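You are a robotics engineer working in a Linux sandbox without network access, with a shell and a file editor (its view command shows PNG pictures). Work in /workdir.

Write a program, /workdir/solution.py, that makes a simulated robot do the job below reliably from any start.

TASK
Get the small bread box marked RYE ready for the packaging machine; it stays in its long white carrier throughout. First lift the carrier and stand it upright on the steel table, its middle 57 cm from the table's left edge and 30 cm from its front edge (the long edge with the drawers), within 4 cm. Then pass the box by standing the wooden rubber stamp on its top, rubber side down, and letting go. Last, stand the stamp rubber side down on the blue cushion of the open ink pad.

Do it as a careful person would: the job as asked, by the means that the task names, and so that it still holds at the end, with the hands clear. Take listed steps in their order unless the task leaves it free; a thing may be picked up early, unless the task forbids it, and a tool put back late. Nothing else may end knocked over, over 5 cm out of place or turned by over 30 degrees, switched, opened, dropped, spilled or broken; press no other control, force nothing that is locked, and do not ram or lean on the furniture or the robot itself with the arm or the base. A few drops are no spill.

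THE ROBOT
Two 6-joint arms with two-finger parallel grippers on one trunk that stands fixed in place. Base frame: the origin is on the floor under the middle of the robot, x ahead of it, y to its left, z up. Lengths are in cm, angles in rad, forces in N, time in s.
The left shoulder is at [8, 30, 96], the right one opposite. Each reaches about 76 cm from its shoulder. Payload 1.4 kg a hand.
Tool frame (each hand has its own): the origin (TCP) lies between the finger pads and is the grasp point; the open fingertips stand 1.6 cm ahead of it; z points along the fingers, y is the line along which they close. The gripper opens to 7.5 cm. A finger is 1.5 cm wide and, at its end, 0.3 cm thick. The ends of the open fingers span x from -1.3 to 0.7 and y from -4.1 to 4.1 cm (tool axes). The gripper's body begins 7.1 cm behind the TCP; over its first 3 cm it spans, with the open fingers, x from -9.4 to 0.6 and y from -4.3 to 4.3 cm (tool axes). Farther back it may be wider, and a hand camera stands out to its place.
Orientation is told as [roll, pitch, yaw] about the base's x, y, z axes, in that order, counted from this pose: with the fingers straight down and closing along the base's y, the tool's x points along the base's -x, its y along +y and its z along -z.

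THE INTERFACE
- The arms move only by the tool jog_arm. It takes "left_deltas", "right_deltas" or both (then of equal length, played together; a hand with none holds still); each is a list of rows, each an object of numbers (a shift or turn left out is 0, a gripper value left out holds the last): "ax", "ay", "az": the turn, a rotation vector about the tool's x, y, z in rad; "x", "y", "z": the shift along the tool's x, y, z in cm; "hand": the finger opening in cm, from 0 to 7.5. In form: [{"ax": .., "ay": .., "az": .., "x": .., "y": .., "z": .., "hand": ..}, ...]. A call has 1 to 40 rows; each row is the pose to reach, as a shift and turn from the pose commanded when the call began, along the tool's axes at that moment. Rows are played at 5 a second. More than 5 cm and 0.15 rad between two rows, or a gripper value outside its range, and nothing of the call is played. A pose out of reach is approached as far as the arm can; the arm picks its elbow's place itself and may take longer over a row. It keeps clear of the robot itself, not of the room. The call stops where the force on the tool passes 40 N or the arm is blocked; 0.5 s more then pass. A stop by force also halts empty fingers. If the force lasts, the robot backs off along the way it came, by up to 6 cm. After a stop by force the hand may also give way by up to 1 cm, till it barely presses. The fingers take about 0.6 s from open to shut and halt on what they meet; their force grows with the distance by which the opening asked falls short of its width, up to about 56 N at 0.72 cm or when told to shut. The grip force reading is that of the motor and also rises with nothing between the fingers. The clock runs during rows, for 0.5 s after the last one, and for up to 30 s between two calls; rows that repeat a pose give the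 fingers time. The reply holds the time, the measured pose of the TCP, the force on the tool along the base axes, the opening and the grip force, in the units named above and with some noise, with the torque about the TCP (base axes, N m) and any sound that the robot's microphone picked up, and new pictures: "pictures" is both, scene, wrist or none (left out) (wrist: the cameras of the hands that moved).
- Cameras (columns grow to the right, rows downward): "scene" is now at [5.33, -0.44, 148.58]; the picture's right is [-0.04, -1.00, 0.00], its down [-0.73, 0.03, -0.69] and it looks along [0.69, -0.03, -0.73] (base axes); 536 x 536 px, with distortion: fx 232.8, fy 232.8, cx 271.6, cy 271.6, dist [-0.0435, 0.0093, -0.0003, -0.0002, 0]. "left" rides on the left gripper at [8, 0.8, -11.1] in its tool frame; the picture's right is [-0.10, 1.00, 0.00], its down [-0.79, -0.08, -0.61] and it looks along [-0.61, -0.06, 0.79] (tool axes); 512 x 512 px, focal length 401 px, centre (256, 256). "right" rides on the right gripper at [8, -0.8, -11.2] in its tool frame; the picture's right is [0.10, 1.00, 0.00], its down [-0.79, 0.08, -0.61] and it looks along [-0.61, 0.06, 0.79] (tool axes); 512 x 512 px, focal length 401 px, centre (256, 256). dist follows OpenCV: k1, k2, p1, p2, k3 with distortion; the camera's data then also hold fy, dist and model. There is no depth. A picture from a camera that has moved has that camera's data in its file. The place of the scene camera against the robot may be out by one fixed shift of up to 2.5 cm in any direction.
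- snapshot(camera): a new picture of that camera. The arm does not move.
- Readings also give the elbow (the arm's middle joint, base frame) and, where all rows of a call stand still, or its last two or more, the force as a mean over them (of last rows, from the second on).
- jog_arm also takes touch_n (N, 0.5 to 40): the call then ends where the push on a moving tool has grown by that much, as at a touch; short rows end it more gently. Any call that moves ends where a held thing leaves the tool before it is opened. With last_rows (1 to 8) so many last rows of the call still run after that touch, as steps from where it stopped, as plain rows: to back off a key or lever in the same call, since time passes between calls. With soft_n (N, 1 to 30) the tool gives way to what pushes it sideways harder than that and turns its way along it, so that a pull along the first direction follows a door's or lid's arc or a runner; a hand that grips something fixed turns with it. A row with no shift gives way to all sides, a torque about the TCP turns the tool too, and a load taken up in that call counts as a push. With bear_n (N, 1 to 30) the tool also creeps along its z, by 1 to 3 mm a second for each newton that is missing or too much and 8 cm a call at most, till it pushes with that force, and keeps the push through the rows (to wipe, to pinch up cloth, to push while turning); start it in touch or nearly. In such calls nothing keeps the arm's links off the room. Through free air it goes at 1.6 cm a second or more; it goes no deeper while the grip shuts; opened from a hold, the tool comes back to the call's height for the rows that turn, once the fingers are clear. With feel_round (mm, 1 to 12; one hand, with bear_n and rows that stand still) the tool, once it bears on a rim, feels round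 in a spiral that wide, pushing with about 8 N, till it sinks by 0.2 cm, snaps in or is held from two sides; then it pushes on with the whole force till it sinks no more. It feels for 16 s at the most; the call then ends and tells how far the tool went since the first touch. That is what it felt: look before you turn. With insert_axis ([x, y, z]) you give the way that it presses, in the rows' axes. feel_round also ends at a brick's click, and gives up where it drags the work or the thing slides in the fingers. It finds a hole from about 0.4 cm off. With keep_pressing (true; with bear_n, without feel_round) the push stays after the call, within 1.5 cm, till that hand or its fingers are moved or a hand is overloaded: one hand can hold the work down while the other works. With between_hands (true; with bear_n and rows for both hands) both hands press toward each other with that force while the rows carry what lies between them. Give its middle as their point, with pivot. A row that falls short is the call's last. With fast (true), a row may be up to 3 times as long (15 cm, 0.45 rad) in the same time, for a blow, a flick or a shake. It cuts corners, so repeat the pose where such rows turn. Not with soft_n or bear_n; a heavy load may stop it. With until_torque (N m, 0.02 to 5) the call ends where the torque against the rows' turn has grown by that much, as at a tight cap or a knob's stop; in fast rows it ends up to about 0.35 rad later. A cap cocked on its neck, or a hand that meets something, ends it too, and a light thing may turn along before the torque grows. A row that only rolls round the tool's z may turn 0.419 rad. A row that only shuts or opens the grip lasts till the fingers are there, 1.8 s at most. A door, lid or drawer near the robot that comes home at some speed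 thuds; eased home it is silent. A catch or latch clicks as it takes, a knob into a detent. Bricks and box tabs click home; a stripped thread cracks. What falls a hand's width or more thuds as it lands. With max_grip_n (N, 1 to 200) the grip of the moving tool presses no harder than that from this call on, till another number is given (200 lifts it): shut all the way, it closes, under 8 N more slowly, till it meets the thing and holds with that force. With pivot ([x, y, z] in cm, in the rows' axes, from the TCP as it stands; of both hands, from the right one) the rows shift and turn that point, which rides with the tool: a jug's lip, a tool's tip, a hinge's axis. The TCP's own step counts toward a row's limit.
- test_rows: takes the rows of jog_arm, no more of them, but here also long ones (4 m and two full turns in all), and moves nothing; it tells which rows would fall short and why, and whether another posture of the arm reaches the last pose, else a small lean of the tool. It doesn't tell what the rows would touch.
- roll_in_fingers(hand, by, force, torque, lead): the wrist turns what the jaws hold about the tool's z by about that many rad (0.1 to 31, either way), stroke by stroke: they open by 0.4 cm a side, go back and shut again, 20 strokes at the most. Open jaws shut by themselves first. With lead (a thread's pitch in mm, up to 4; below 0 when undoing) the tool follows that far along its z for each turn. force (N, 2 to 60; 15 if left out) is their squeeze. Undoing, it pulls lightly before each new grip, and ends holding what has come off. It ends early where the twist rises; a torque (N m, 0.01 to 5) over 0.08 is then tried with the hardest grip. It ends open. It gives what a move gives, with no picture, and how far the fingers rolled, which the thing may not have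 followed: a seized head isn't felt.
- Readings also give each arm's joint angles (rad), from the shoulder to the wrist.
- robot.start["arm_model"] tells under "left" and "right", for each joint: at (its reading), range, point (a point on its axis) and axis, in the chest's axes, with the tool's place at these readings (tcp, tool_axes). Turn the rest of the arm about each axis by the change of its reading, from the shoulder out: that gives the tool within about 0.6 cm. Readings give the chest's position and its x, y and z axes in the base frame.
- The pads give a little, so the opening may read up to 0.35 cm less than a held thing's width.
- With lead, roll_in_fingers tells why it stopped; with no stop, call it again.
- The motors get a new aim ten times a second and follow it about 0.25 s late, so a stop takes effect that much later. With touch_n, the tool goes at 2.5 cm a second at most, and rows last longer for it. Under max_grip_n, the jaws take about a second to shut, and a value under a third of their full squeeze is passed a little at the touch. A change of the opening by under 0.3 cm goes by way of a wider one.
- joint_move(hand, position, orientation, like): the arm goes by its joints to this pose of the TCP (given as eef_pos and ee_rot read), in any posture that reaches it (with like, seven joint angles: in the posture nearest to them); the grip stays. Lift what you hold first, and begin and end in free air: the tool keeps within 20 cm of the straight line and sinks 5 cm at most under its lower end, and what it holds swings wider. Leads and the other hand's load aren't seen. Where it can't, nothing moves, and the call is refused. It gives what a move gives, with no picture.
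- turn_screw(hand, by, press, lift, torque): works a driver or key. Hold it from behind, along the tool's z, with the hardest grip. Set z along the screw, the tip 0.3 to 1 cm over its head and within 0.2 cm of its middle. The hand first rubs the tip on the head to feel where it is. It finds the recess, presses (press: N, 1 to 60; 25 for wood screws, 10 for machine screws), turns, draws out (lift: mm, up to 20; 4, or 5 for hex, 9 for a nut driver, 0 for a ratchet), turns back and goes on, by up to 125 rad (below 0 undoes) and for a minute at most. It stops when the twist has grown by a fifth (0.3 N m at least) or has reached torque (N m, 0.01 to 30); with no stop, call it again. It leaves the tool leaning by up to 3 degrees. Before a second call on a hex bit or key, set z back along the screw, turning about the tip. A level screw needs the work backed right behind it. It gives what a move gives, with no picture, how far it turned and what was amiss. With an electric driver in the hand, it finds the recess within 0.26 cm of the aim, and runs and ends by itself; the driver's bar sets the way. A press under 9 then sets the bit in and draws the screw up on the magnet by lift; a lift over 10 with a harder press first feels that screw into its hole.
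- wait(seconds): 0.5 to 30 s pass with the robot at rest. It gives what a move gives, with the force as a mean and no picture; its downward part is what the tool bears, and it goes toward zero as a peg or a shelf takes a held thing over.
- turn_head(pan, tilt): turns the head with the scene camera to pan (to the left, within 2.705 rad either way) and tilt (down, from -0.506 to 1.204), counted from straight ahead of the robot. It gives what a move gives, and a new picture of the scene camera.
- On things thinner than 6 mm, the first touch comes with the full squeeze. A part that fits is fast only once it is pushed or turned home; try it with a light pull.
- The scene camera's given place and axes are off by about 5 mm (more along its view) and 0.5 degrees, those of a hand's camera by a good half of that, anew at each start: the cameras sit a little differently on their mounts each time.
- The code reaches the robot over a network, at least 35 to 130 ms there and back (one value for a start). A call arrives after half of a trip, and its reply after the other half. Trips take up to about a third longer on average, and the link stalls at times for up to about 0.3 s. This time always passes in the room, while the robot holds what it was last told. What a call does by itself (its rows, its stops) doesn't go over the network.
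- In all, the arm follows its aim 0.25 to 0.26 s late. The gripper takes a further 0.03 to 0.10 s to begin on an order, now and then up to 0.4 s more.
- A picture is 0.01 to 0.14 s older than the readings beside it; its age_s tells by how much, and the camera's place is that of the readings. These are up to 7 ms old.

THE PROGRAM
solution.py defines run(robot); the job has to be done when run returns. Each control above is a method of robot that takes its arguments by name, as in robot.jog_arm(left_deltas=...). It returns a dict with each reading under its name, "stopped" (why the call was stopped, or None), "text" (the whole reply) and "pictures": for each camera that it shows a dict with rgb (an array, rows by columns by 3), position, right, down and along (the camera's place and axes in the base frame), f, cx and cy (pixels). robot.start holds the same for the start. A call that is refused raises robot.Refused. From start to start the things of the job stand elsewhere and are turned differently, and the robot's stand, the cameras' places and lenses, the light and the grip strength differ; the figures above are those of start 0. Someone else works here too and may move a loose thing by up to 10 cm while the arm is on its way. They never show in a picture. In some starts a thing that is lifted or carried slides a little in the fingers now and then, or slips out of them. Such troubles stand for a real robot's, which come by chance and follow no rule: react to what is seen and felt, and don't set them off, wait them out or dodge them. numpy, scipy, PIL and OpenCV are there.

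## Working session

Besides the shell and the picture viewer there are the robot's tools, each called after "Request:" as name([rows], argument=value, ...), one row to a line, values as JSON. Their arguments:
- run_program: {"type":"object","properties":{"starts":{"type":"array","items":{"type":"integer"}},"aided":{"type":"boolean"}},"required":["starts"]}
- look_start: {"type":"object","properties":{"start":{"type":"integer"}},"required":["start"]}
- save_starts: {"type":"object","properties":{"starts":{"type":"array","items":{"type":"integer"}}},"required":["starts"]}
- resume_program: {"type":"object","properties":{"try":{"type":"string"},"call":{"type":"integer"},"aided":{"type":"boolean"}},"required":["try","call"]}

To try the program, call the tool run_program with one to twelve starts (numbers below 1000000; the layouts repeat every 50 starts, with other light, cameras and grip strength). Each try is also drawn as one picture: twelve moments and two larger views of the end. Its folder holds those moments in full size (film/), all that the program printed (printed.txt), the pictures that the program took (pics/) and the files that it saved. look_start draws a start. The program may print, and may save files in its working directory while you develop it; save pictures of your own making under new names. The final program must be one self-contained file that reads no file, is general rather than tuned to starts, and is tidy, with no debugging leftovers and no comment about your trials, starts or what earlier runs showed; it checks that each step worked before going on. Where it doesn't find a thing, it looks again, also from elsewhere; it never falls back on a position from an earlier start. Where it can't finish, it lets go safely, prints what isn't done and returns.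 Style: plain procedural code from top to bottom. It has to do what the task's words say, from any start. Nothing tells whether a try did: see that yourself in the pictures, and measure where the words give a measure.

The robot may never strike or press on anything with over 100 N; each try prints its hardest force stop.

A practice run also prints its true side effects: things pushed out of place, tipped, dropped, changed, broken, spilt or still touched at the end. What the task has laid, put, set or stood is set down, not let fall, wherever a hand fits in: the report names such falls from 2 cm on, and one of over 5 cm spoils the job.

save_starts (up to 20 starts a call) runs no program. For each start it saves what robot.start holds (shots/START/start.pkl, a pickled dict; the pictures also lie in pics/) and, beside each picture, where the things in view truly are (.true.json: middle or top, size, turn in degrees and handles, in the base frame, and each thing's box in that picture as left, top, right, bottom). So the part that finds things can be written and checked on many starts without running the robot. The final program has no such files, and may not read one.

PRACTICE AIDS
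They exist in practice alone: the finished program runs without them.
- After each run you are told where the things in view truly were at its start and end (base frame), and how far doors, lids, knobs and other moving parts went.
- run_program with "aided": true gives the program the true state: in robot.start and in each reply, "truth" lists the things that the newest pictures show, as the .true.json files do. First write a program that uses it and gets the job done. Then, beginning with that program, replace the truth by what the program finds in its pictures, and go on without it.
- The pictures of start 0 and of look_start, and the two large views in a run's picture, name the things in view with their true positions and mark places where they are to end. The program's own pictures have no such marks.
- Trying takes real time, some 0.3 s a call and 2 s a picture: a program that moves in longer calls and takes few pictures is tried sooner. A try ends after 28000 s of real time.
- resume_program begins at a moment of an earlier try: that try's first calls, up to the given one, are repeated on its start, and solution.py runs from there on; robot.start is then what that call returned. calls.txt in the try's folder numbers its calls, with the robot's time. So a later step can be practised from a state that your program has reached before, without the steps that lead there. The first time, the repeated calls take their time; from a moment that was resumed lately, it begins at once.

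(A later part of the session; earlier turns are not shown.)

```bash
cd /workdir/dev; ls -la; cat build.sh; wc -l p_*.py; cat p_head.py p_geo.py
```

```text
total 5952
drwxr-xr-x 2 agent agent    4096 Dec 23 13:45 .
drwxr-xr-x 7 agent agent    4096 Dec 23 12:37 ..
-rw-r--r-- 1 agent agent    2701 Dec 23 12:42 ba.py
-rw-r--r-- 1 agent agent    3585 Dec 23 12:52 base.py
-rw-r--r-- 1 agent agent     114 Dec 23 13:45 build.sh
-rw-r--r-- 1 agent agent     657 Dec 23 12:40 cal.py
-rw-r--r-- 1 agent agent    1215 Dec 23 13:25 cal_stamp.py
-rw-r--r-- 1 agent agent     832 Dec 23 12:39 cam.py
-rw-r--r-- 1 agent agent    1774 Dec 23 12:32 kin.py
-rw-r--r-- 1 agent agent    2035 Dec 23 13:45 lib.py
-rw-r--r-- 1 agent agent  770878 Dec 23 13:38 m.png
-rw-r--r-- 1 agent agent     617 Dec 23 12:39 mm.py
-rw-r--r-- 1 agent agent    1057 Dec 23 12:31 mont.py
-rw-r--r-- 1 agent agent    7132 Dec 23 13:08 p_aid.py
-rw-r--r-- 1 agent agent    2796 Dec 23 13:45 p_dbg.py
-rw-r--r-- 1 agent agent   16959 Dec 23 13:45 p_find.py
-rw-r--r-- 1 agent agent    3299 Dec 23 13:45 p_geo.py
-rw-r--r-- 1 agent agent    2728 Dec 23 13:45 p_head.py
-rw-r--r-- 1 agent agent    8438 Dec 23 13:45 p_job.py
-rw-r--r-- 1 agent agent    8531 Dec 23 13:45 p_move.py
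-rw-r--r-- 1 agent agent   10362 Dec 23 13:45 p_plan.py
-rw-r--r-- 1 agent agent    7538 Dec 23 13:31 p_see.py
-rw-r--r-- 1 agent agent    1412 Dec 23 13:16 pnp1.py
-rw-r--r-- 1 agent agent     955 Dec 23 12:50 reach.py
-rw-r--r-- 1 agent agent     487 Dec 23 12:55 stiff.py
-rw-r--r-- 1 agent agent     789 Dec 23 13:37 t_cush.py
-rw-r--r-- 1 agent agent    1614 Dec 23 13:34 t_head.py
-rw-r--r-- 1 agent agent    1508 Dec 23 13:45 t_plan.py
-rw-r--r-- 1 agent agent     432 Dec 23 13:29 t_rect.py
-rw-r--r-- 1 agent agent     426 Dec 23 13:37 t_sfar.py
-rw-r--r-- 1 agent agent     735 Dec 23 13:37 t_stamp.py
-rw-r--r-- 1 agent agent     686 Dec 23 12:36 tab.py
-rw-r--r-- 1 agent agent 1092122 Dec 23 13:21 z.png
-rw-r--r-- 1 agent agent 1456083 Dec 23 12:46 z1.png
-rw-r--r-- 1 agent agent 1209451 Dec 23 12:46 z2.png
-rw-r--r-- 1 agent agent  392228 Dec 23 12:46 z3.png
-rw-r--r-- 1 agent agent  981889 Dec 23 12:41 z4.png
-rw-r--r-- 1 agent agent     774 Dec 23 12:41 zoom.py
cd /workdir/dev; cat p_head.py p_geo.py p_see.py p_find.py p_move.py p_plan.py p_job.py p_dbg.py > ../solution.py
  138 p_aid.py
   49 p_dbg.py
  314 p_find.py
  104 p_geo.py
   55 p_head.py
  204 p_job.py
  181 p_move.py
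  217 p_plan.py
  147 p_see.py
 1409 total
"""Move the bread carrier to its place, pass the RYE box with the stamp, put the stamp on the ink pad.

Lengths are in cm. Headings, dips and yaws are in degrees. A pose is a pair (position, rotation matrix).
The head camera finds things roughly; a hand's camera then measures them against that hand.
"""
import itertools

import cv2
import numpy as np
from scipy.optimize import least_squares
from scipy.spatial.transform import Rotation

HANDS = ("left", "right")
UP = np.array([0.0, 0.0, 1.0])

# The workplace
TABLE_Z = 86.0
GOAL_FROM_FRONT, GOAL_FROM_LEFT = 30.0, 57.0
BOX_TOP, BOX_HALF, RING_RADIUS = 11.5, 6.0, 3.1
CUSHION_TOP, CUSHION_HALF = 1.4, np.array([4.8, 2.9])
PAD_HALF = np.array([5.5, 10.8])  # with the open lid, on whichever side it lies

# The carrier in its own frame: origin on the table under its middle, x to its back, y to its left
END_WALL_Y = {"left": 19.0, "right": -18.65}
FRONT_WALL_BACK, FRONT_WALL_TOP, RIGHT_WALL_TOP = -5.9, 11.85, 13.8
CARRIER_HALF = np.array([7.3, 19.35])
BOLTS = np.array([[-6.7, y, z] for y in (18.06, 6.19, -5.93, -17.03) for z in (10.33, 5.46)])
LID_IN_CARRIER = np.array([0.5, 0.1, 11.5])
LOAD_PER_HAND, CARRY_HEIGHT = 5.6, 3.6

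# The stamp in its own frame: origin in the middle of the rubber, x along the block
HANDLE = np.array([[1.6, 0.89], [3.64, 0.69], [5.37, 1.39], [5.98, 1.59], [6.9, 1.5], [7.34, 1.14], [7.8, 0.0]])
BLOCK_HALF, RUBBER_HALF = np.array([3.1, 1.6]), np.array([2.9, 1.4])
RUBBER_TOP, BLOCK_TOP, KNOB_Z = 0.34, 1.6, 6.3
STANDING = np.zeros(3), np.eye(3)
ON_ITS_SIDE = np.array([-3.0, 0.0, 1.6]), np.array([[0.0, 0.0, 1.0], [1.0, 0.0, 0.0], [0.0, 1.0, 0.0]])
ON_ITS_END = np.array([-2.4, 0.0, 3.4]), Rotation.from_euler("y", 107, degrees=True).as_matrix()
RESTS = ((STANDING, 180), (ON_ITS_SIDE, 360), (ON_ITS_END, 360))

# The arms
SWIVEL = {"left": np.array([6.0, 30.0, 96.0]), "right": np.array([6.0, -30.0, 96.0])}
UPPER_ARM, FOREARM, WRIST_LINK = 26.4, 25.2, 7.4
WRIST_IN_TOOL = np.array([-4.4, 0.0, -16.6])
STIFFNESS = (1000.0, 8000.0, 8000.0)  # wrist, elbow, shoulder in N cm per rad
OPEN = 7.5
KNOB_IN_TOOL = np.array([-0.3, 0.0, -0.6])
HAND_POINTS = np.array([[x, y * side, z] for side in (-1, 1) for x, y, z in (
    (0.7, 4.1, 1.6), (-1.3, 4.1, 1.6), (0.7, 5.2, -3.0), (0.7, 6.3, -6.0), (0.7, 6.3, -9.5), (0.7, 2.0, -7.5),
    (-9.4, 4.3, -7.1), (-9.4, 4.3, -11.0), (4.5, 1.5, -12.0), (9.3, 2.3, -10.0), (9.0, 2.3, -13.0), (-1.0, 3.5, -17.0))])
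DIPS, HEADINGS = (14, 18, 22, 26, 30, 35, 42), np.arange(-70, 91, 10)
GOOD_FIT = 0.5
HEAD_VIEWS = ((0.08, 0.87), (0.3, 0.95), (-0.15, 0.8), (0.1, 1.1))

state = {}  # the robot, its last reading and the poses that its hands are commanded to
scene = {}  # the poses of the things, as last seen


# ---------------------------------------------------------------- geometry

def turn(yaw):
    return Rotation.from_euler("z", yaw, degrees=True).as_matrix()


def spin(vector):
    return Rotation.from_rotvec(vector).as_matrix()


def from_readings(angles):
    return Rotation.from_euler("xyz", angles).as_matrix() @ np.diag([-1.0, 1.0, -1.0])


def attitude(dip, heading):
    """Jaws level, fingers pointing along the heading and dipping below the horizontal."""
    return from_readings(np.radians([0.0, dip - 90.0, heading]))


def bearing(vector):
    return float(np.degrees(np.arctan2(vector[1], vector[0])))


def yaw_of(pose):
    return bearing(pose[1][:, 0])


def wrap(angle, period=180.0):
    return (angle + period / 2) % period - period / 2


def unit(vector):
    return vector / np.linalg.norm(vector, axis=-1, keepdims=True)


def between(start, end, share):
    twist = Rotation.from_matrix(end[1] @ start[1].T).as_rotvec()
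    return start[0] + (end[0] - start[0]) * share, spin(twist * share) @ start[1]


def shifted(pose, shift):
    return pose[0] + np.asarray(shift, float), pose[1]


def heading_of(pose):
    return bearing(np.cross(pose[1][:, 1], UP))


def backed_off(pose, back, up):
    return shifted(pose, turn(heading_of(pose)) @ [-back, 0.0, up])


def gap(one, other):
    """The distance between two poses, seen from above."""
    return float(np.linalg.norm(one[0][:2] - other[0][:2]))


def placed(frame, pose):
    return frame[0] + frame[1] @ pose[0], frame[1] @ pose[1]


def relative(frame, pose):
    return frame[1].T @ (pose[0] - frame[0]), frame[1].T @ pose[1]


def tilt_of(pose):
    return float(np.degrees(np.arccos(np.clip(pose[1][2, 2], -1, 1))))


def arm_shape(hand, pose):
    """Wrist, elbow and shoulder points for a tool pose, their common axis, and the reach to spare."""
    position, axes = pose
    hinge = position + axes @ WRIST_IN_TOOL
    outward = unit((hinge - SWIVEL[hand]) * [1, 1, 0])
    side = np.cross(UP, outward)
    link = unit(axes[:, 2] - side * (axes[:, 2] @ side))
    wrist, shoulder = hinge - WRIST_LINK * link, SWIVEL[hand] + 2.0 * outward
    span = np.linalg.norm(wrist - shoulder)
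    opening = np.arccos(np.clip((UPPER_ARM ** 2 + span ** 2 - FOREARM ** 2) / (2 * UPPER_ARM * span), -1, 1))
    elbow = shoulder + UPPER_ARM * spin(-side * opening) @ unit(wrist - shoulder)
    forearm = unit(wrist - elbow)
    wrist_bend = np.arctan2(np.cross(forearm, link) @ side, forearm @ link) - 0.24
    spare = UPPER_ARM + FOREARM - span
    roll = np.arccos(np.clip(axes[:, 0] @ np.cross(side, link), -1, 1))
    if abs(wrist_bend) > 1.48 or abs(axes[:, 2] @ side) > 0.93 or roll > 1.98 or span < 14.0:
        spare = -10.0
    return (wrist, elbow, shoulder), side, spare


def spare_reach(hand, pose):
    return arm_shape(hand, pose)[2]


def against_sag(hand, pose, load):
    """The pose to command so that the soft joints give way to the wanted one under a load in N."""
    joints, side, _ = arm_shape(hand, pose)
    position, axes = pose
    for joint, stiffness in zip(joints, STIFFNESS):
        lever = np.cross(side, UP) @ (pose[0] - joint) + 2.0
        lift = spin(-side * load * lever / stiffness)
        position, axes = joint + lift @ (position - joint), lift @ axes
    return position, axes
```

```bash
cd /workdir/dev; cat p_see.py p_find.py
```

```text
# ---------------------------------------------------------------- pictures

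def prepared(shot):
    """A picture with its camera, its colours in a white-balanced log scale, and a map of its edges."""
    colour = np.log(cv2.GaussianBlur(shot["rgb"].astype(np.float32), (0, 0), 0.8) + 12.0)
    lightness = colour.mean(axis=2)
    chroma = colour - lightness[..., None]
    plain = (lightness > np.median(lightness)) & (colour.max(axis=2) < np.log(255.0))
    chroma -= np.median(chroma[plain], axis=0)
    warmth = chroma[..., 0] - chroma[..., 2]
    redness = chroma[..., 0] + chroma[..., 2] - 2 * chroma[..., 1]
    tones = np.dstack([lightness, 1.5 * warmth, redness])
    dx, dy = (cv2.Sobel(tones, cv2.CV_32F, *order, scale=1 / 8) for order in ((1, 0), (0, 1)))
    energy = (dx ** 2 + dy ** 2).sum(axis=2, keepdims=True)
    edges = np.dstack([(dx ** 2 - dy ** 2).sum(axis=2), 2 * (dx * dy).sum(axis=2)]) / (energy + 0.02 ** 2)
    return {"eye": np.array(shot["position"], float), "axes": np.array([shot["right"], shot["down"], shot["along"]]),
            "focal": np.array([shot["f"], shot.get("fy", shot["f"])]), "centre": np.array([shot["cx"], shot["cy"]]),
            "lens": np.array(shot.get("dist", np.zeros(5)), float), "tones": tones, "edges": edges,
            "lightness": lightness, "warmth": warmth, "redness": redness}


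def project(view, points):
    local = (points - view["eye"]) @ view["axes"].T
    x, y = np.moveaxis(local[..., :2] / np.maximum(local[..., 2:], 1.0), -1, 0)
    k1, k2, p1, p2, k3 = view["lens"]
    r2 = np.minimum(x * x + y * y, 4.0)
    gain = 1 + r2 * (k1 + r2 * (k2 + r2 * k3))
    bent = np.stack([x * gain + 2 * p1 * x * y + p2 * (r2 + 2 * x * x),
                     y * gain + 2 * p2 * x * y + p1 * (r2 + 2 * y * y)], axis=-1)
    return bent * view["focal"] + view["centre"]


def sight_lines(view, pixels):
    flat = ((pixels - view["centre"]) / view["focal"]).reshape(-1, 1, 2)
    flat = cv2.undistortPoints(flat, np.eye(3), view["lens"]).reshape(-1, 2)
    return np.c_[flat, np.ones(len(flat))] @ view["axes"]


def in_picture(view, pixels, border=2):
    return np.all((pixels > border) & (pixels < np.array(view["lightness"].shape[::-1]) - 1 - border), axis=-1)


def sample(image, pixels):
    """The values of an image at these pixels, interpolated."""
    flat = pixels.reshape(-1, 2).astype(np.float32)
    padded = np.resize(flat, (len(flat) // 1024 + 1, 1024, 2))
    values = cv2.remap(image.astype(np.float32), padded, None, cv2.INTER_LINEAR, borderMode=cv2.BORDER_REPLICATE)
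    return values.reshape(-1, *image.shape[2:])[:len(flat)].reshape(pixels.shape[:-1] + image.shape[2:])


def ramp(values, low, high):
    return np.clip((values - low) / (high - low), 0.0, 1.0)


def wood_map(view):
    return ramp(view["warmth"], 0.12, 0.4) * ramp(-view["redness"], -0.55, -0.35)


# ---------------------------------------------------------------- fitting models to pictures

def nudged(pose, change):
    return pose[0] + change[:3], spin(change[3:]) @ pose[1]


def settle_pose(pose, misfit, prior, spread):
    """The pose with the least misfit in pixels that strays from the prior by about the given spread."""
    def errors(change):
        trial = nudged(pose, change)
        strayed = np.r_[trial[0] - prior[0], Rotation.from_matrix(trial[1] @ prior[1].T).as_rotvec(degrees=True)]
        pixels = misfit(trial)
        return np.r_[np.sign(pixels) * np.sqrt(np.log1p(pixels ** 2)), strayed / spread]
    return nudged(pose, least_squares(errors, np.zeros(6), x_scale=[1, 1, 1, 0.1, 0.1, 0.1], max_nfev=12).x)


def edge_points(start, end, inside, eye, spacing=0.3):
    """Points along a straight edge, each with the direction that leads off it, away from the inside."""
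    count = max(int(np.linalg.norm(end - start) / spacing), 2)
    points = start + (end - start) * ((np.arange(count) + 0.5) / count)[:, None]
    across = unit(np.cross(end - start, points - eye))
    return np.hstack([points, across * np.sign(across[0] @ (start - inside))])


def outline_pixels(view, pose, outline):
    """Where the points of an outline lie in the picture, and their outward directions there."""
    points = pose[0][..., None, :] + outline[:, :3] @ pose[1].T
    pixels = project(view, points)
    return pixels, unit(project(view, points + 0.01 * outline[:, 3:] @ pose[1].T) - pixels + 1e-9)


def edge_support(edges, pixels, normals):
    """From -1 to 1: how well the picture's edges at these pixels lie across the normals."""
    along = sample(edges, pixels)
    return along[..., 0] * (normals[..., 0] ** 2 - normals[..., 1] ** 2) + 2 * along[..., 1] * normals.prod(axis=-1)


def fit_outline(view, outline_of, colour, pose, spread, ranges=(12, 8, 5, 3, 2)):
    """Pull a model's outline onto the picture's edges. Gives the pose and the share of it that is seen."""
    prior = pose
    for search in ranges:
        outline = outline_of(pose[1].T @ (view["eye"] - pose[0]))
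        pixels, normals = outline_pixels(view, pose, outline)
        shown = in_picture(view, pixels)
        if shown.sum() < 0.4 * len(outline):
            return pose, 0.0
        outline, pixels, normals = outline[shown], pixels[shown], normals[shown]
        steps = np.arange(-search, search + 0.1, 0.5)
        across = pixels[:, None] + steps[:, None] * normals[:, None]
        inner, outer = across - normals[:, None], across + normals[:, None]
        contrast = np.linalg.norm(sample(view["tones"], inner) - sample(view["tones"], outer), axis=-1)
        leaving = sample(colour, inner - normals[:, None]) - sample(colour, outer + normals[:, None])
        support = edge_support(view["edges"], across, normals[:, None])
        merit = np.sqrt(contrast) * np.maximum(support, 0) * (1.5 + leaving) * np.exp(-0.5 * (steps / search) ** 2)
        best = np.arange(len(across)), merit.argmax(axis=1)
        found = support[best] > 0.3
        targets = across[best]

        def misfit(trial):
            return ((project(view, trial[0] + outline[:, :3] @ trial[1].T) - targets) * normals).sum(axis=1)[found]

        pose = settle_pose(pose, lambda trial: misfit(trial) / max(search / 4, 1.0), prior, spread)
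    return pose, float((np.exp(-0.5 * (misfit(pose) / 1.2) ** 2) * support[best][found]).sum() / len(outline))


def outline_scores(view, colour, outline, positions, axes, margin):
    """How well an outline suits the picture at each of these positions, by its edges and its colour."""
    pixels, normals = outline_pixels(view, (positions, axes), outline)
    edges = cv2.GaussianBlur(view["edges"], (0, 0), margin / 2)
    inside, outside = sample(colour, pixels - margin * normals), sample(colour, pixels + margin * normals)
    merit = edge_support(edges, pixels, normals) + 0.6 * inside - 0.3 * outside
    return (merit * in_picture(view, pixels)).mean(axis=-1)


def best_apart(positions, scores, count, distance):
    """Indices of the best scores, no two of them at nearby positions."""
    scores, chosen = scores.copy(), []
    while len(chosen) < count and np.isfinite(scores.max()):
        chosen.append(int(scores.argmax()))
        scores[np.linalg.norm(positions - positions[chosen[-1]], axis=-1) < distance] = -np.inf
    return chosen


def grid(centre, heading, *spans):
    """Points round a centre, ahead, sideways and up; each span is a half width and a step."""
    offsets = np.stack(np.meshgrid(*(np.arange(-half, half + 1e-6, step) for half, step in spans)), axis=-1)
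    return centre + offsets.reshape(-1, 3) @ turn(heading).T


# ---------------------------------------------------------------- the table, the boxes and the ink pad

def rectangle_outline(half):
    corners = np.array([[-1, -1, 0], [1, -1, 0], [1, 1, 0], [-1, 1, 0]]) * np.r_[half, 0]
    return lambda eye: np.vstack([edge_points(start, end, np.zeros(3), eye, 0.4)
                                  for start, end in zip(corners, np.roll(corners, 1, axis=0))])


def search_level(view, colour, outline_of, places, yaws, count, apart=4.0):
    """The best fits of a level outline at any of these places and yaws, in the head's picture."""
    if not len(places):
        return []
    eye = view["eye"] - places.mean(axis=0)
    scores = np.array([outline_scores(view, colour, outline_of(turn(-yaw) @ eye), places, turn(yaw), 2)
                       for yaw in yaws])
    return [fit_outline(view, outline_of, colour, (places[index], turn(yaws[scores[:, index].argmax()])),
                        [3, 3, 0.01, 0.01, 0.01, 10], (3, 2, 2))
            for index in best_apart(places, scores.max(axis=0), count, apart)]


def table_corner(view):
    """The pose of the table's front left corner, or None."""
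    steel = ramp(view["lightness"] + 2 * view["warmth"] - np.median(view["lightness"]), -1.0, 0.5)

    def edges(eye):
        return np.vstack([edge_points(np.zeros(3), np.array(end), np.array([9.0, -9.0, 0.0]), eye, 1.0)
                          for end in ([45.0, 0.0, 0.0], [0.0, -75.0, 0.0])])

    places = grid(np.array([42.0, 45.0, TABLE_Z]), 0, (24, 0.8), (28, 0.8), (0, 1))
    pose, quality = search_level(view, steel, edges, places, np.arange(-9, 9.1, 1.5), 1)[0]
    return pose if quality > 0.5 else None


def table_places(table, height, step):
    """Points at a height over the part of the table that the arms can work on."""
    return grid(table[0] + table[1] @ [27, -44, height], yaw_of(table), (28, step), (47, step), (0, 1))


def box_silhouette(middle, half, eye, rounding=0.0, spacing=0.3):
    half, parts = half - rounding, []
    for axis, signs in itertools.product(range(3), itertools.product((-1, 1), repeat=2)):
        corner, along = np.insert(signs, axis, 0) * half, np.eye(3)[axis] * half
        facing = np.delete((eye - middle - corner) * corner, axis) > 0
        if facing[0] != facing[1]:
            parts.append(edge_points(middle + corner - along, middle + corner + along, middle, eye, spacing))
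    outline = np.vstack(parts)
    outline[:, :3] += rounding * outline[:, 3:]
    return outline


def loose_boxes(view, table):
    """The poses of the other bread box and the loaf, which the hands must keep off."""
    kraft, half = wood_map(view), np.array([BOX_HALF, BOX_HALF, BOX_TOP / 2 - 0.25])
    places = table_places(table, 0.0, 0.7)
    places = places[sample(cv2.blur(kraft, (21, 27)), project(view, places + UP * half[2])) > 0.6]
    fits = search_level(view, kraft, lambda eye: box_silhouette(UP * half[2], half, eye, spacing=0.8),
                        places, np.arange(-45, 45, 7.5), 5, apart=11.0)
    if DEBUG: print('   boxes', [(f[0][0][:2].round().tolist(), round(f[1], 2)) for f in fits])
    return [pose for pose, quality in fits if quality > 0.5]


def blue_map(view):
    return ramp(-view["warmth"], 0.2, 0.55)


def cushion_from_afar(view, table):
    """The pose of the blue cushion's top in the head's picture, or None."""
    blue = blue_map(view)
    places = table_places(table, CUSHION_TOP, 0.5)
    places = places[sample(cv2.blur(blue, (7, 7)), project(view, places)) > 0.7]
    fits = []
    for pose, quality in search_level(view, blue, rectangle_outline(CUSHION_HALF), places, np.arange(0, 180, 7.5), 5):
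        inside = grid(pose[0], yaw_of(pose), (4, 1), (2, 1), (0, 1))
        fits.append((pose, quality * sample(blue, project(view, inside)).mean()))
    if DEBUG: print('   cushion', [round(f[1], 2) for f in fits])
    pose, quality = max(fits, key=lambda fit: fit[1], default=(None, 0))
    return pose if quality > 0.4 else None


def cushion_close(view, guess, reach, stamp=None):
    """The pose of the cushion's top in a hand's picture, or None. The stamp may hide a part of it."""
    blue, rim = blue_map(view), rectangle_outline(CUSHION_HALF)

    def outline_of(eye):
        outline = rim(eye)
        if stamp is None:
            return outline
        points = guess[0] + outline[:, :3] @ guess[1].T
        return outline[~hidden_by_stamp((points - stamp[0]) @ stamp[1], stamp[1].T @ (view["eye"] - stamp[0]), 0.4)]

    places = grid(guess[0], bearing(guess[0] - view["eye"]), (reach, reach / 5), (reach, 0.3), (0.65 * reach, 0.22))
    fits = []
    for yaw, roll in itertools.product((-6, 0, 6), (-4, 0, 4)):
        axes = spin(np.radians(roll) * view["axes"][2]) @ guess[1] @ turn(yaw)
        outline = outline_of(axes.T @ (view["eye"] - guess[0]))
        if len(outline) < 15:
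            return None
        scores = outline_scores(view, blue, outline, places, axes, 4)
        pose, quality = fit_outline(view, outline_of, blue, (places[scores.argmax()], axes), [3, 3, 2, 3, 3, 4])
        pixels, normals = outline_pixels(view, pose, outline)
        pixels, normals = (values[in_picture(view, pixels)] for values in (pixels, normals))
        if quality > 0:
            framed = sample(blue, pixels - 4 * normals) * (sample(view["warmth"], pixels + 5 * normals) < 0.4)
            fits.append((pose, quality * framed.mean()))
    if DEBUG: print('   cushion close', np.round([f[1] for f in fits], 2))
    pose, quality = max(fits, key=lambda fit: fit[1], default=(None, 0))
    return pose if quality > 0.4 else None


# ---------------------------------------------------------------- the carrier

def dark_spots(view, radius):
    """A map of how much darker than a plain ring round it each spot of about this radius is."""
    soft = cv2.GaussianBlur(view["lightness"], (0, 0), radius / 2.5)
    around = np.array([np.roll(soft, np.rint(1.8 * radius * turn(yaw)[:2, 0]).astype(int), axis=(0, 1))
                       for yaw in range(0, 360, 30)])
    return around.min(axis=0) - soft - 0.3 * np.ptp(around, axis=0)


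def bolt_pixels(view, pose):
    return project(view, pose[0][..., None, :] + BOLTS @ pose[1].T)


def carrier_from_afar(view, table, height_spread=0.01):
    """The poses of the carrier and of the lid of the box in it, from the head's picture, or None."""
    kraft = wood_map(view)
    places = table_places(table, BOX_TOP, 0.6)
    places = places[sample(cv2.blur(kraft, (17, 13)), project(view, places)) > 0.6]
    lids = search_level(view, kraft, rectangle_outline([BOX_HALF] * 2), places, np.arange(-45, 45, 5), 4, apart=9.0)
    dots = np.clip(cv2.blur(view["lightness"], (7, 1)) - view["lightness"], -0.05, 0.15)
    dots = np.minimum(dots, cv2.medianBlur(view["lightness"], 5) - view["lightness"])
    best, found = 0.045, None
    for lid, quality in lids:
        lid = lid[0], turn(wrap(yaw_of(lid), 90))
        ring = lid[0] + RING_RADIUS * np.array([turn(yaw)[:, 0] for yaw in range(0, 360, 15)])
        tint = sample(view["tones"], project(view, np.array([ring, lid[0] + 1.5 * (ring - lid[0])]))).mean(axis=1)
        if DEBUG: print('   lid', lid[0].round(1), round(quality, 2), (tint[0] - tint[1]).round(2))
        if quality < 0.4 or (tint[0] - tint[1])[1:].min() < 0.0:
            continue
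        depths = np.arange(-1.5, 1.6, 0.5)[:, None, None] * height_spread
        sight = (lid[0] - view["eye"]) / (lid[0] - view["eye"])[2]
        places = grid(lid[0] - lid[1] @ LID_IN_CARRIER, yaw_of(lid), (1.6, 0.2), (4.0, 0.2), (0, 1))
        places = (places + np.unique(depths.round(1), axis=0) * sight).reshape(-1, 3)
        for axes in (lid[1] @ turn(yaw) for yaw in np.arange(-4, 4.1, 0.8)):
            scores = sample(dots, bolt_pixels(view, (places, axes))).mean(axis=1)
            if scores.max() > best:
                best, found = scores.max(), ((places[scores.argmax()], axes), lid)
    if DEBUG: print('   bolts', best)
    if found is None:
        return None
    pose, lid = found
    window = bolt_pixels(view, pose)[:, None] + grid(np.zeros(3), 0, (1.5, 0.25), (1.5, 0.25), (0, 1))[:, :2]
    weights = np.maximum(sample(dots, window), 0) ** 2
    seen = weights.max(axis=1) > 0.02 ** 2
    centres = (window * weights[..., None]).sum(axis=1)[seen] / weights.sum(axis=1)[seen, None]
    pose = settle_pose(pose, lambda trial: 4 * (bolt_pixels(view, trial)[seen] - centres).ravel(),
                       (np.r_[pose[0][:2], TABLE_Z], pose[1]), [3, 3, height_spread, 0.01, 0.01, 10])
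    return pose, lid


def bolt_heads(view):
    """The centres of all that looks like a bolt's head in a hand's picture."""
    centres = []
    for radius in (5, 7.5, 11):
        spots = dark_spots(view, radius)
        peaks = (spots > 0.15) & (spots >= cv2.dilate(spots, np.ones((15, 15))))
        half = int(1.8 * radius)
        for pixel in np.argwhere(peaks)[:, ::-1]:
            if not in_picture(view, pixel, half) or any(np.linalg.norm(pixel - other) < half for other in centres):
                continue
            patch = view["lightness"][pixel[1] - half:pixel[1] + half + 1, pixel[0] - half:pixel[0] + half + 1]
            dark = patch < 0.6 * np.percentile(patch, 70) + 0.4 * patch.min()
            contours = cv2.findContours(dark.astype(np.uint8), cv2.RETR_EXTERNAL, cv2.CHAIN_APPROX_NONE)[0]
            hull = cv2.moments(cv2.convexHull(max(contours, key=len)))
            if hull["m00"] > 15:
                centres.append(pixel - half + np.array([hull["m10"], hull["m01"]]) / hull["m00"])
    return np.array(centres).reshape(-1, 2)


def carrier_close(view, guess):
    """The carrier's pose from the bolts on its front, in a hand's picture. None unless three are seen."""
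    heads = bolt_heads(view)
    if len(heads) < 3:
        return None
    sights = sight_lines(view, heads)
    sights /= np.hypot(sights[:, :1], sights[:, 1:2])
    best, found = 2.0, None
    for upper, lower in itertools.permutations(range(len(heads)), 2):
        drop = sights[upper] - sights[lower]
        if drop[2] < max(3 * np.hypot(*drop[:2]), 0.05):
            continue
        bolt = view["eye"] + sights[upper] * (BOLTS[0, 2] - BOLTS[1, 2]) / drop[2]
        places = bolt - BOLTS[::2] @ guess[1].T
        column = np.linalg.norm(places - guess[0], axis=1).argmin()
        if np.linalg.norm(places[column] - guess[0]) > 7:
            continue
        pose, matches = (places[column], guess[1]), {2 * column: upper, 2 * column + 1: lower}
        for gate in (30, 12, 3):
            pose = settle_pose(pose, lambda trial: 2 * (bolt_pixels(view, trial)[list(matches)]
                                                        - heads[list(matches.values())]).ravel(),
                               guess, [4, 4, 3, 3, 3, 4])
            gaps = np.linalg.norm(bolt_pixels(view, pose)[:, None] - heads, axis=-1)
            matches = {bolt: gaps[bolt].argmin() for bolt in np.flatnonzero(gaps.min(axis=1) < gate)}
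        merit = np.exp(-0.5 * (gaps.min(axis=1) / 1.5) ** 2).sum() - 0.05 * np.linalg.norm(pose[0] - guess[0])
        if len(matches) >= 3 and merit > best:
            best, found = merit, pose
    if DEBUG: print('   close', len(heads), best)
    return found


# ---------------------------------------------------------------- the stamp

def handle_outline(eye):
    heights = np.r_[np.arange(1.95, 7.1, 0.25), np.arange(7.15, 7.75, 0.07)]
    radii = np.interp(heights, *HANDLE.T)
    slopes = (np.interp(heights + 0.08, *HANDLE.T) - np.interp(heights - 0.08, *HANDLE.T)) / 0.16
    cosines = (radii + slopes * (eye[2] - heights)) / np.hypot(*eye[:2])
    parts = []
    for side in (-1, 1):
        angles = np.arctan2(eye[1], eye[0]) + side * np.arccos(np.clip(cosines, -1, 1))
        outward = np.c_[np.cos(angles), np.sin(angles)]
        parts.append(np.c_[outward * radii[:, None], heights, unit(np.c_[outward, -slopes])][np.abs(cosines) < 1])
    return np.vstack(parts)


def block_outline(eye):
    """The silhouette of the wooden block with its rounded edges, and the rim of the rubber under it."""
    half = np.r_[BLOCK_HALF, (BLOCK_TOP - RUBBER_TOP) / 2]
    wood = box_silhouette(UP * (RUBBER_TOP + half[2]), half, eye, rounding=0.18)
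    parts = [wood[(wood[:, 2] > RUBBER_TOP + 0.15) | (eye[2] < 0)]]
    for axis, sign in itertools.product(range(2), (-1, 1)):
        corner, along = np.eye(3)[axis] * sign * RUBBER_HALF[axis], np.eye(3)[1 - axis] * RUBBER_HALF[1 - axis]
        if (eye - corner) @ corner > 0 and eye[2] > 0:
            parts.append(edge_points(corner - along, corner + along, corner + UP, eye))
    return np.vstack(parts)


def hidden_by_stamp(points, eye, margin, block=True):
    """Which of these points, given in the stamp's frame, it hides from the eye."""
    sight = points[:, None] + unit(eye - points)[:, None] * np.arange(0.2, 14.0, 0.2)[:, None]
    radii = np.interp(sight[..., 2], *HANDLE.T, left=-9.0, right=-9.0)
    inside = np.hypot(sight[..., 0], sight[..., 1]) < radii + margin
    if block:
        inside |= np.all(np.abs(sight - UP * BLOCK_TOP / 2) < np.r_[BLOCK_HALF, BLOCK_TOP / 2] + margin, axis=-1)
    return inside.any(axis=1)


def stamp_outline(eye):
    block = block_outline(eye)
    return np.vstack([handle_outline(eye), block[~hidden_by_stamp(block[:, :3], eye, 0.05, block=False)]])


def standing_stamp_close(view, guess, reach):
    """The pose of the upright stamp in a hand's picture, within reach of the guess, and the quality of the fit."""
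    wood, heading = wood_map(view), bearing(guess - view["eye"])
    places = grid(guess, heading, (reach, 1.0), (reach, 0.2), (3.0, 0.25))
    places = places[(places - view["eye"]) @ view["axes"][2] > 9]
    scores = outline_scores(view, wood, handle_outline(view["eye"] - guess), places, np.eye(3), 3.5)
    fits = []
    for index in best_apart(places, scores, 3, 2.2):
        pose = fit_outline(view, handle_outline, wood, (places[index], np.eye(3)), [2, 2, 2, 2, 2, 1], (8, 4))[0]
        nearby = grid(pose[0], heading, (0.6, 0.6), (0.1, 0.1), (0.3, 0.15))
        turns = [pose[1] @ turn(yaw) for yaw in range(0, 180, 6)]
        merits = [outline_scores(view, wood, block_outline(axes.T @ (view["eye"] - pose[0])), nearby, axes, 4).max()
                  for axes in turns]
        for choice in best_apart(np.array(turns)[:, :, 0], np.array(merits), 2, 0.3):
            fits.append(fit_outline(view, stamp_outline, wood, (pose[0], turns[choice]), [2, 2, 2, 2, 2, 20]))
    return max(fits, key=lambda fit: fit[1])


def stamp_again(view, last):
    """The stamp's pose in a hand's picture when it is about where it last was, and the quality of the fit."""
    wood, fits = wood_map(view), []
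    knob = last[0] + last[1] @ (KNOB_Z * UP)
    for lean in np.radians([0, -10, 10, -22, 22]):
        axes = spin(lean * view["axes"][0]) @ last[1]
        places = grid(knob - axes @ (KNOB_Z * UP), bearing(knob - view["eye"]), (1.5, 0.5), (1.2, 0.15), (1.8, 0.15))
        scores = outline_scores(view, wood, stamp_outline(axes.T @ (view["eye"] - last[0])), places, axes, 3.5)
        pose, quality = fit_outline(view, stamp_outline, wood, (places[scores.argmax()], axes), [1, 1, 1, 3, 3, 4])
        fits.append((pose, quality - 0.15 * abs(lean)))
    return max(fits, key=lambda fit: fit[1])


def resting_outline(rest):
    """The outline of the stamp as it rests in this way, in a level frame on the table."""
    def outline_of(eye):
        outline = stamp_outline(rest[1].T @ (eye - rest[0]))
        return np.hstack([rest[0] + outline[:, :3] @ rest[1].T, outline[:, 3:] @ rest[1].T])
    return outline_of


def stamp_from_afar(view, table, boxes):
    """The likeliest poses of the stamp on the table, standing or lying, in the head's picture."""
    wood = wood_map(view)
    slim = cv2.morphologyEx(wood, cv2.MORPH_TOPHAT, np.ones((17, 17)))
    places = table_places(table, 0.0, 1.0)
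    for box in boxes:
        places = places[np.abs((places - box[0]) @ box[1]).max(axis=1) > BOX_HALF + 1]
    scores = sample(cv2.GaussianBlur(slim * ramp(view["warmth"], 0.3, 0.7), (0, 0), 3), project(view, places + 2 * UP))
    fits = []
    for seed in best_apart(places, scores, 3, 8.0):
        if scores[seed] < 0.2:
            break
        for rest, span in RESTS:
            nearby = grid(places[seed], 0, (4.5, 0.45), (4.5, 0.45), (0, 1))
            pose, quality = search_level(view, wood, resting_outline(rest), nearby, np.arange(0, span, 12), 1)[0]
            outline = resting_outline(rest)(pose[1].T @ (view["eye"] - pose[0]))
            pixels, normals = outline_pixels(view, pose, outline)
            apart = (sample(wood, pixels - 1.5 * normals) - sample(wood, pixels + 2.5 * normals)).mean()
            fits.append((placed(pose, rest), quality * apart))
    if DEBUG: print('   stamp', [(f[0][0].round().tolist(), round(float(f[1]), 2)) for f in fits])
    return [pose for pose, merit in sorted(fits, key=lambda fit: -fit[1]) if merit > 0.27]
```

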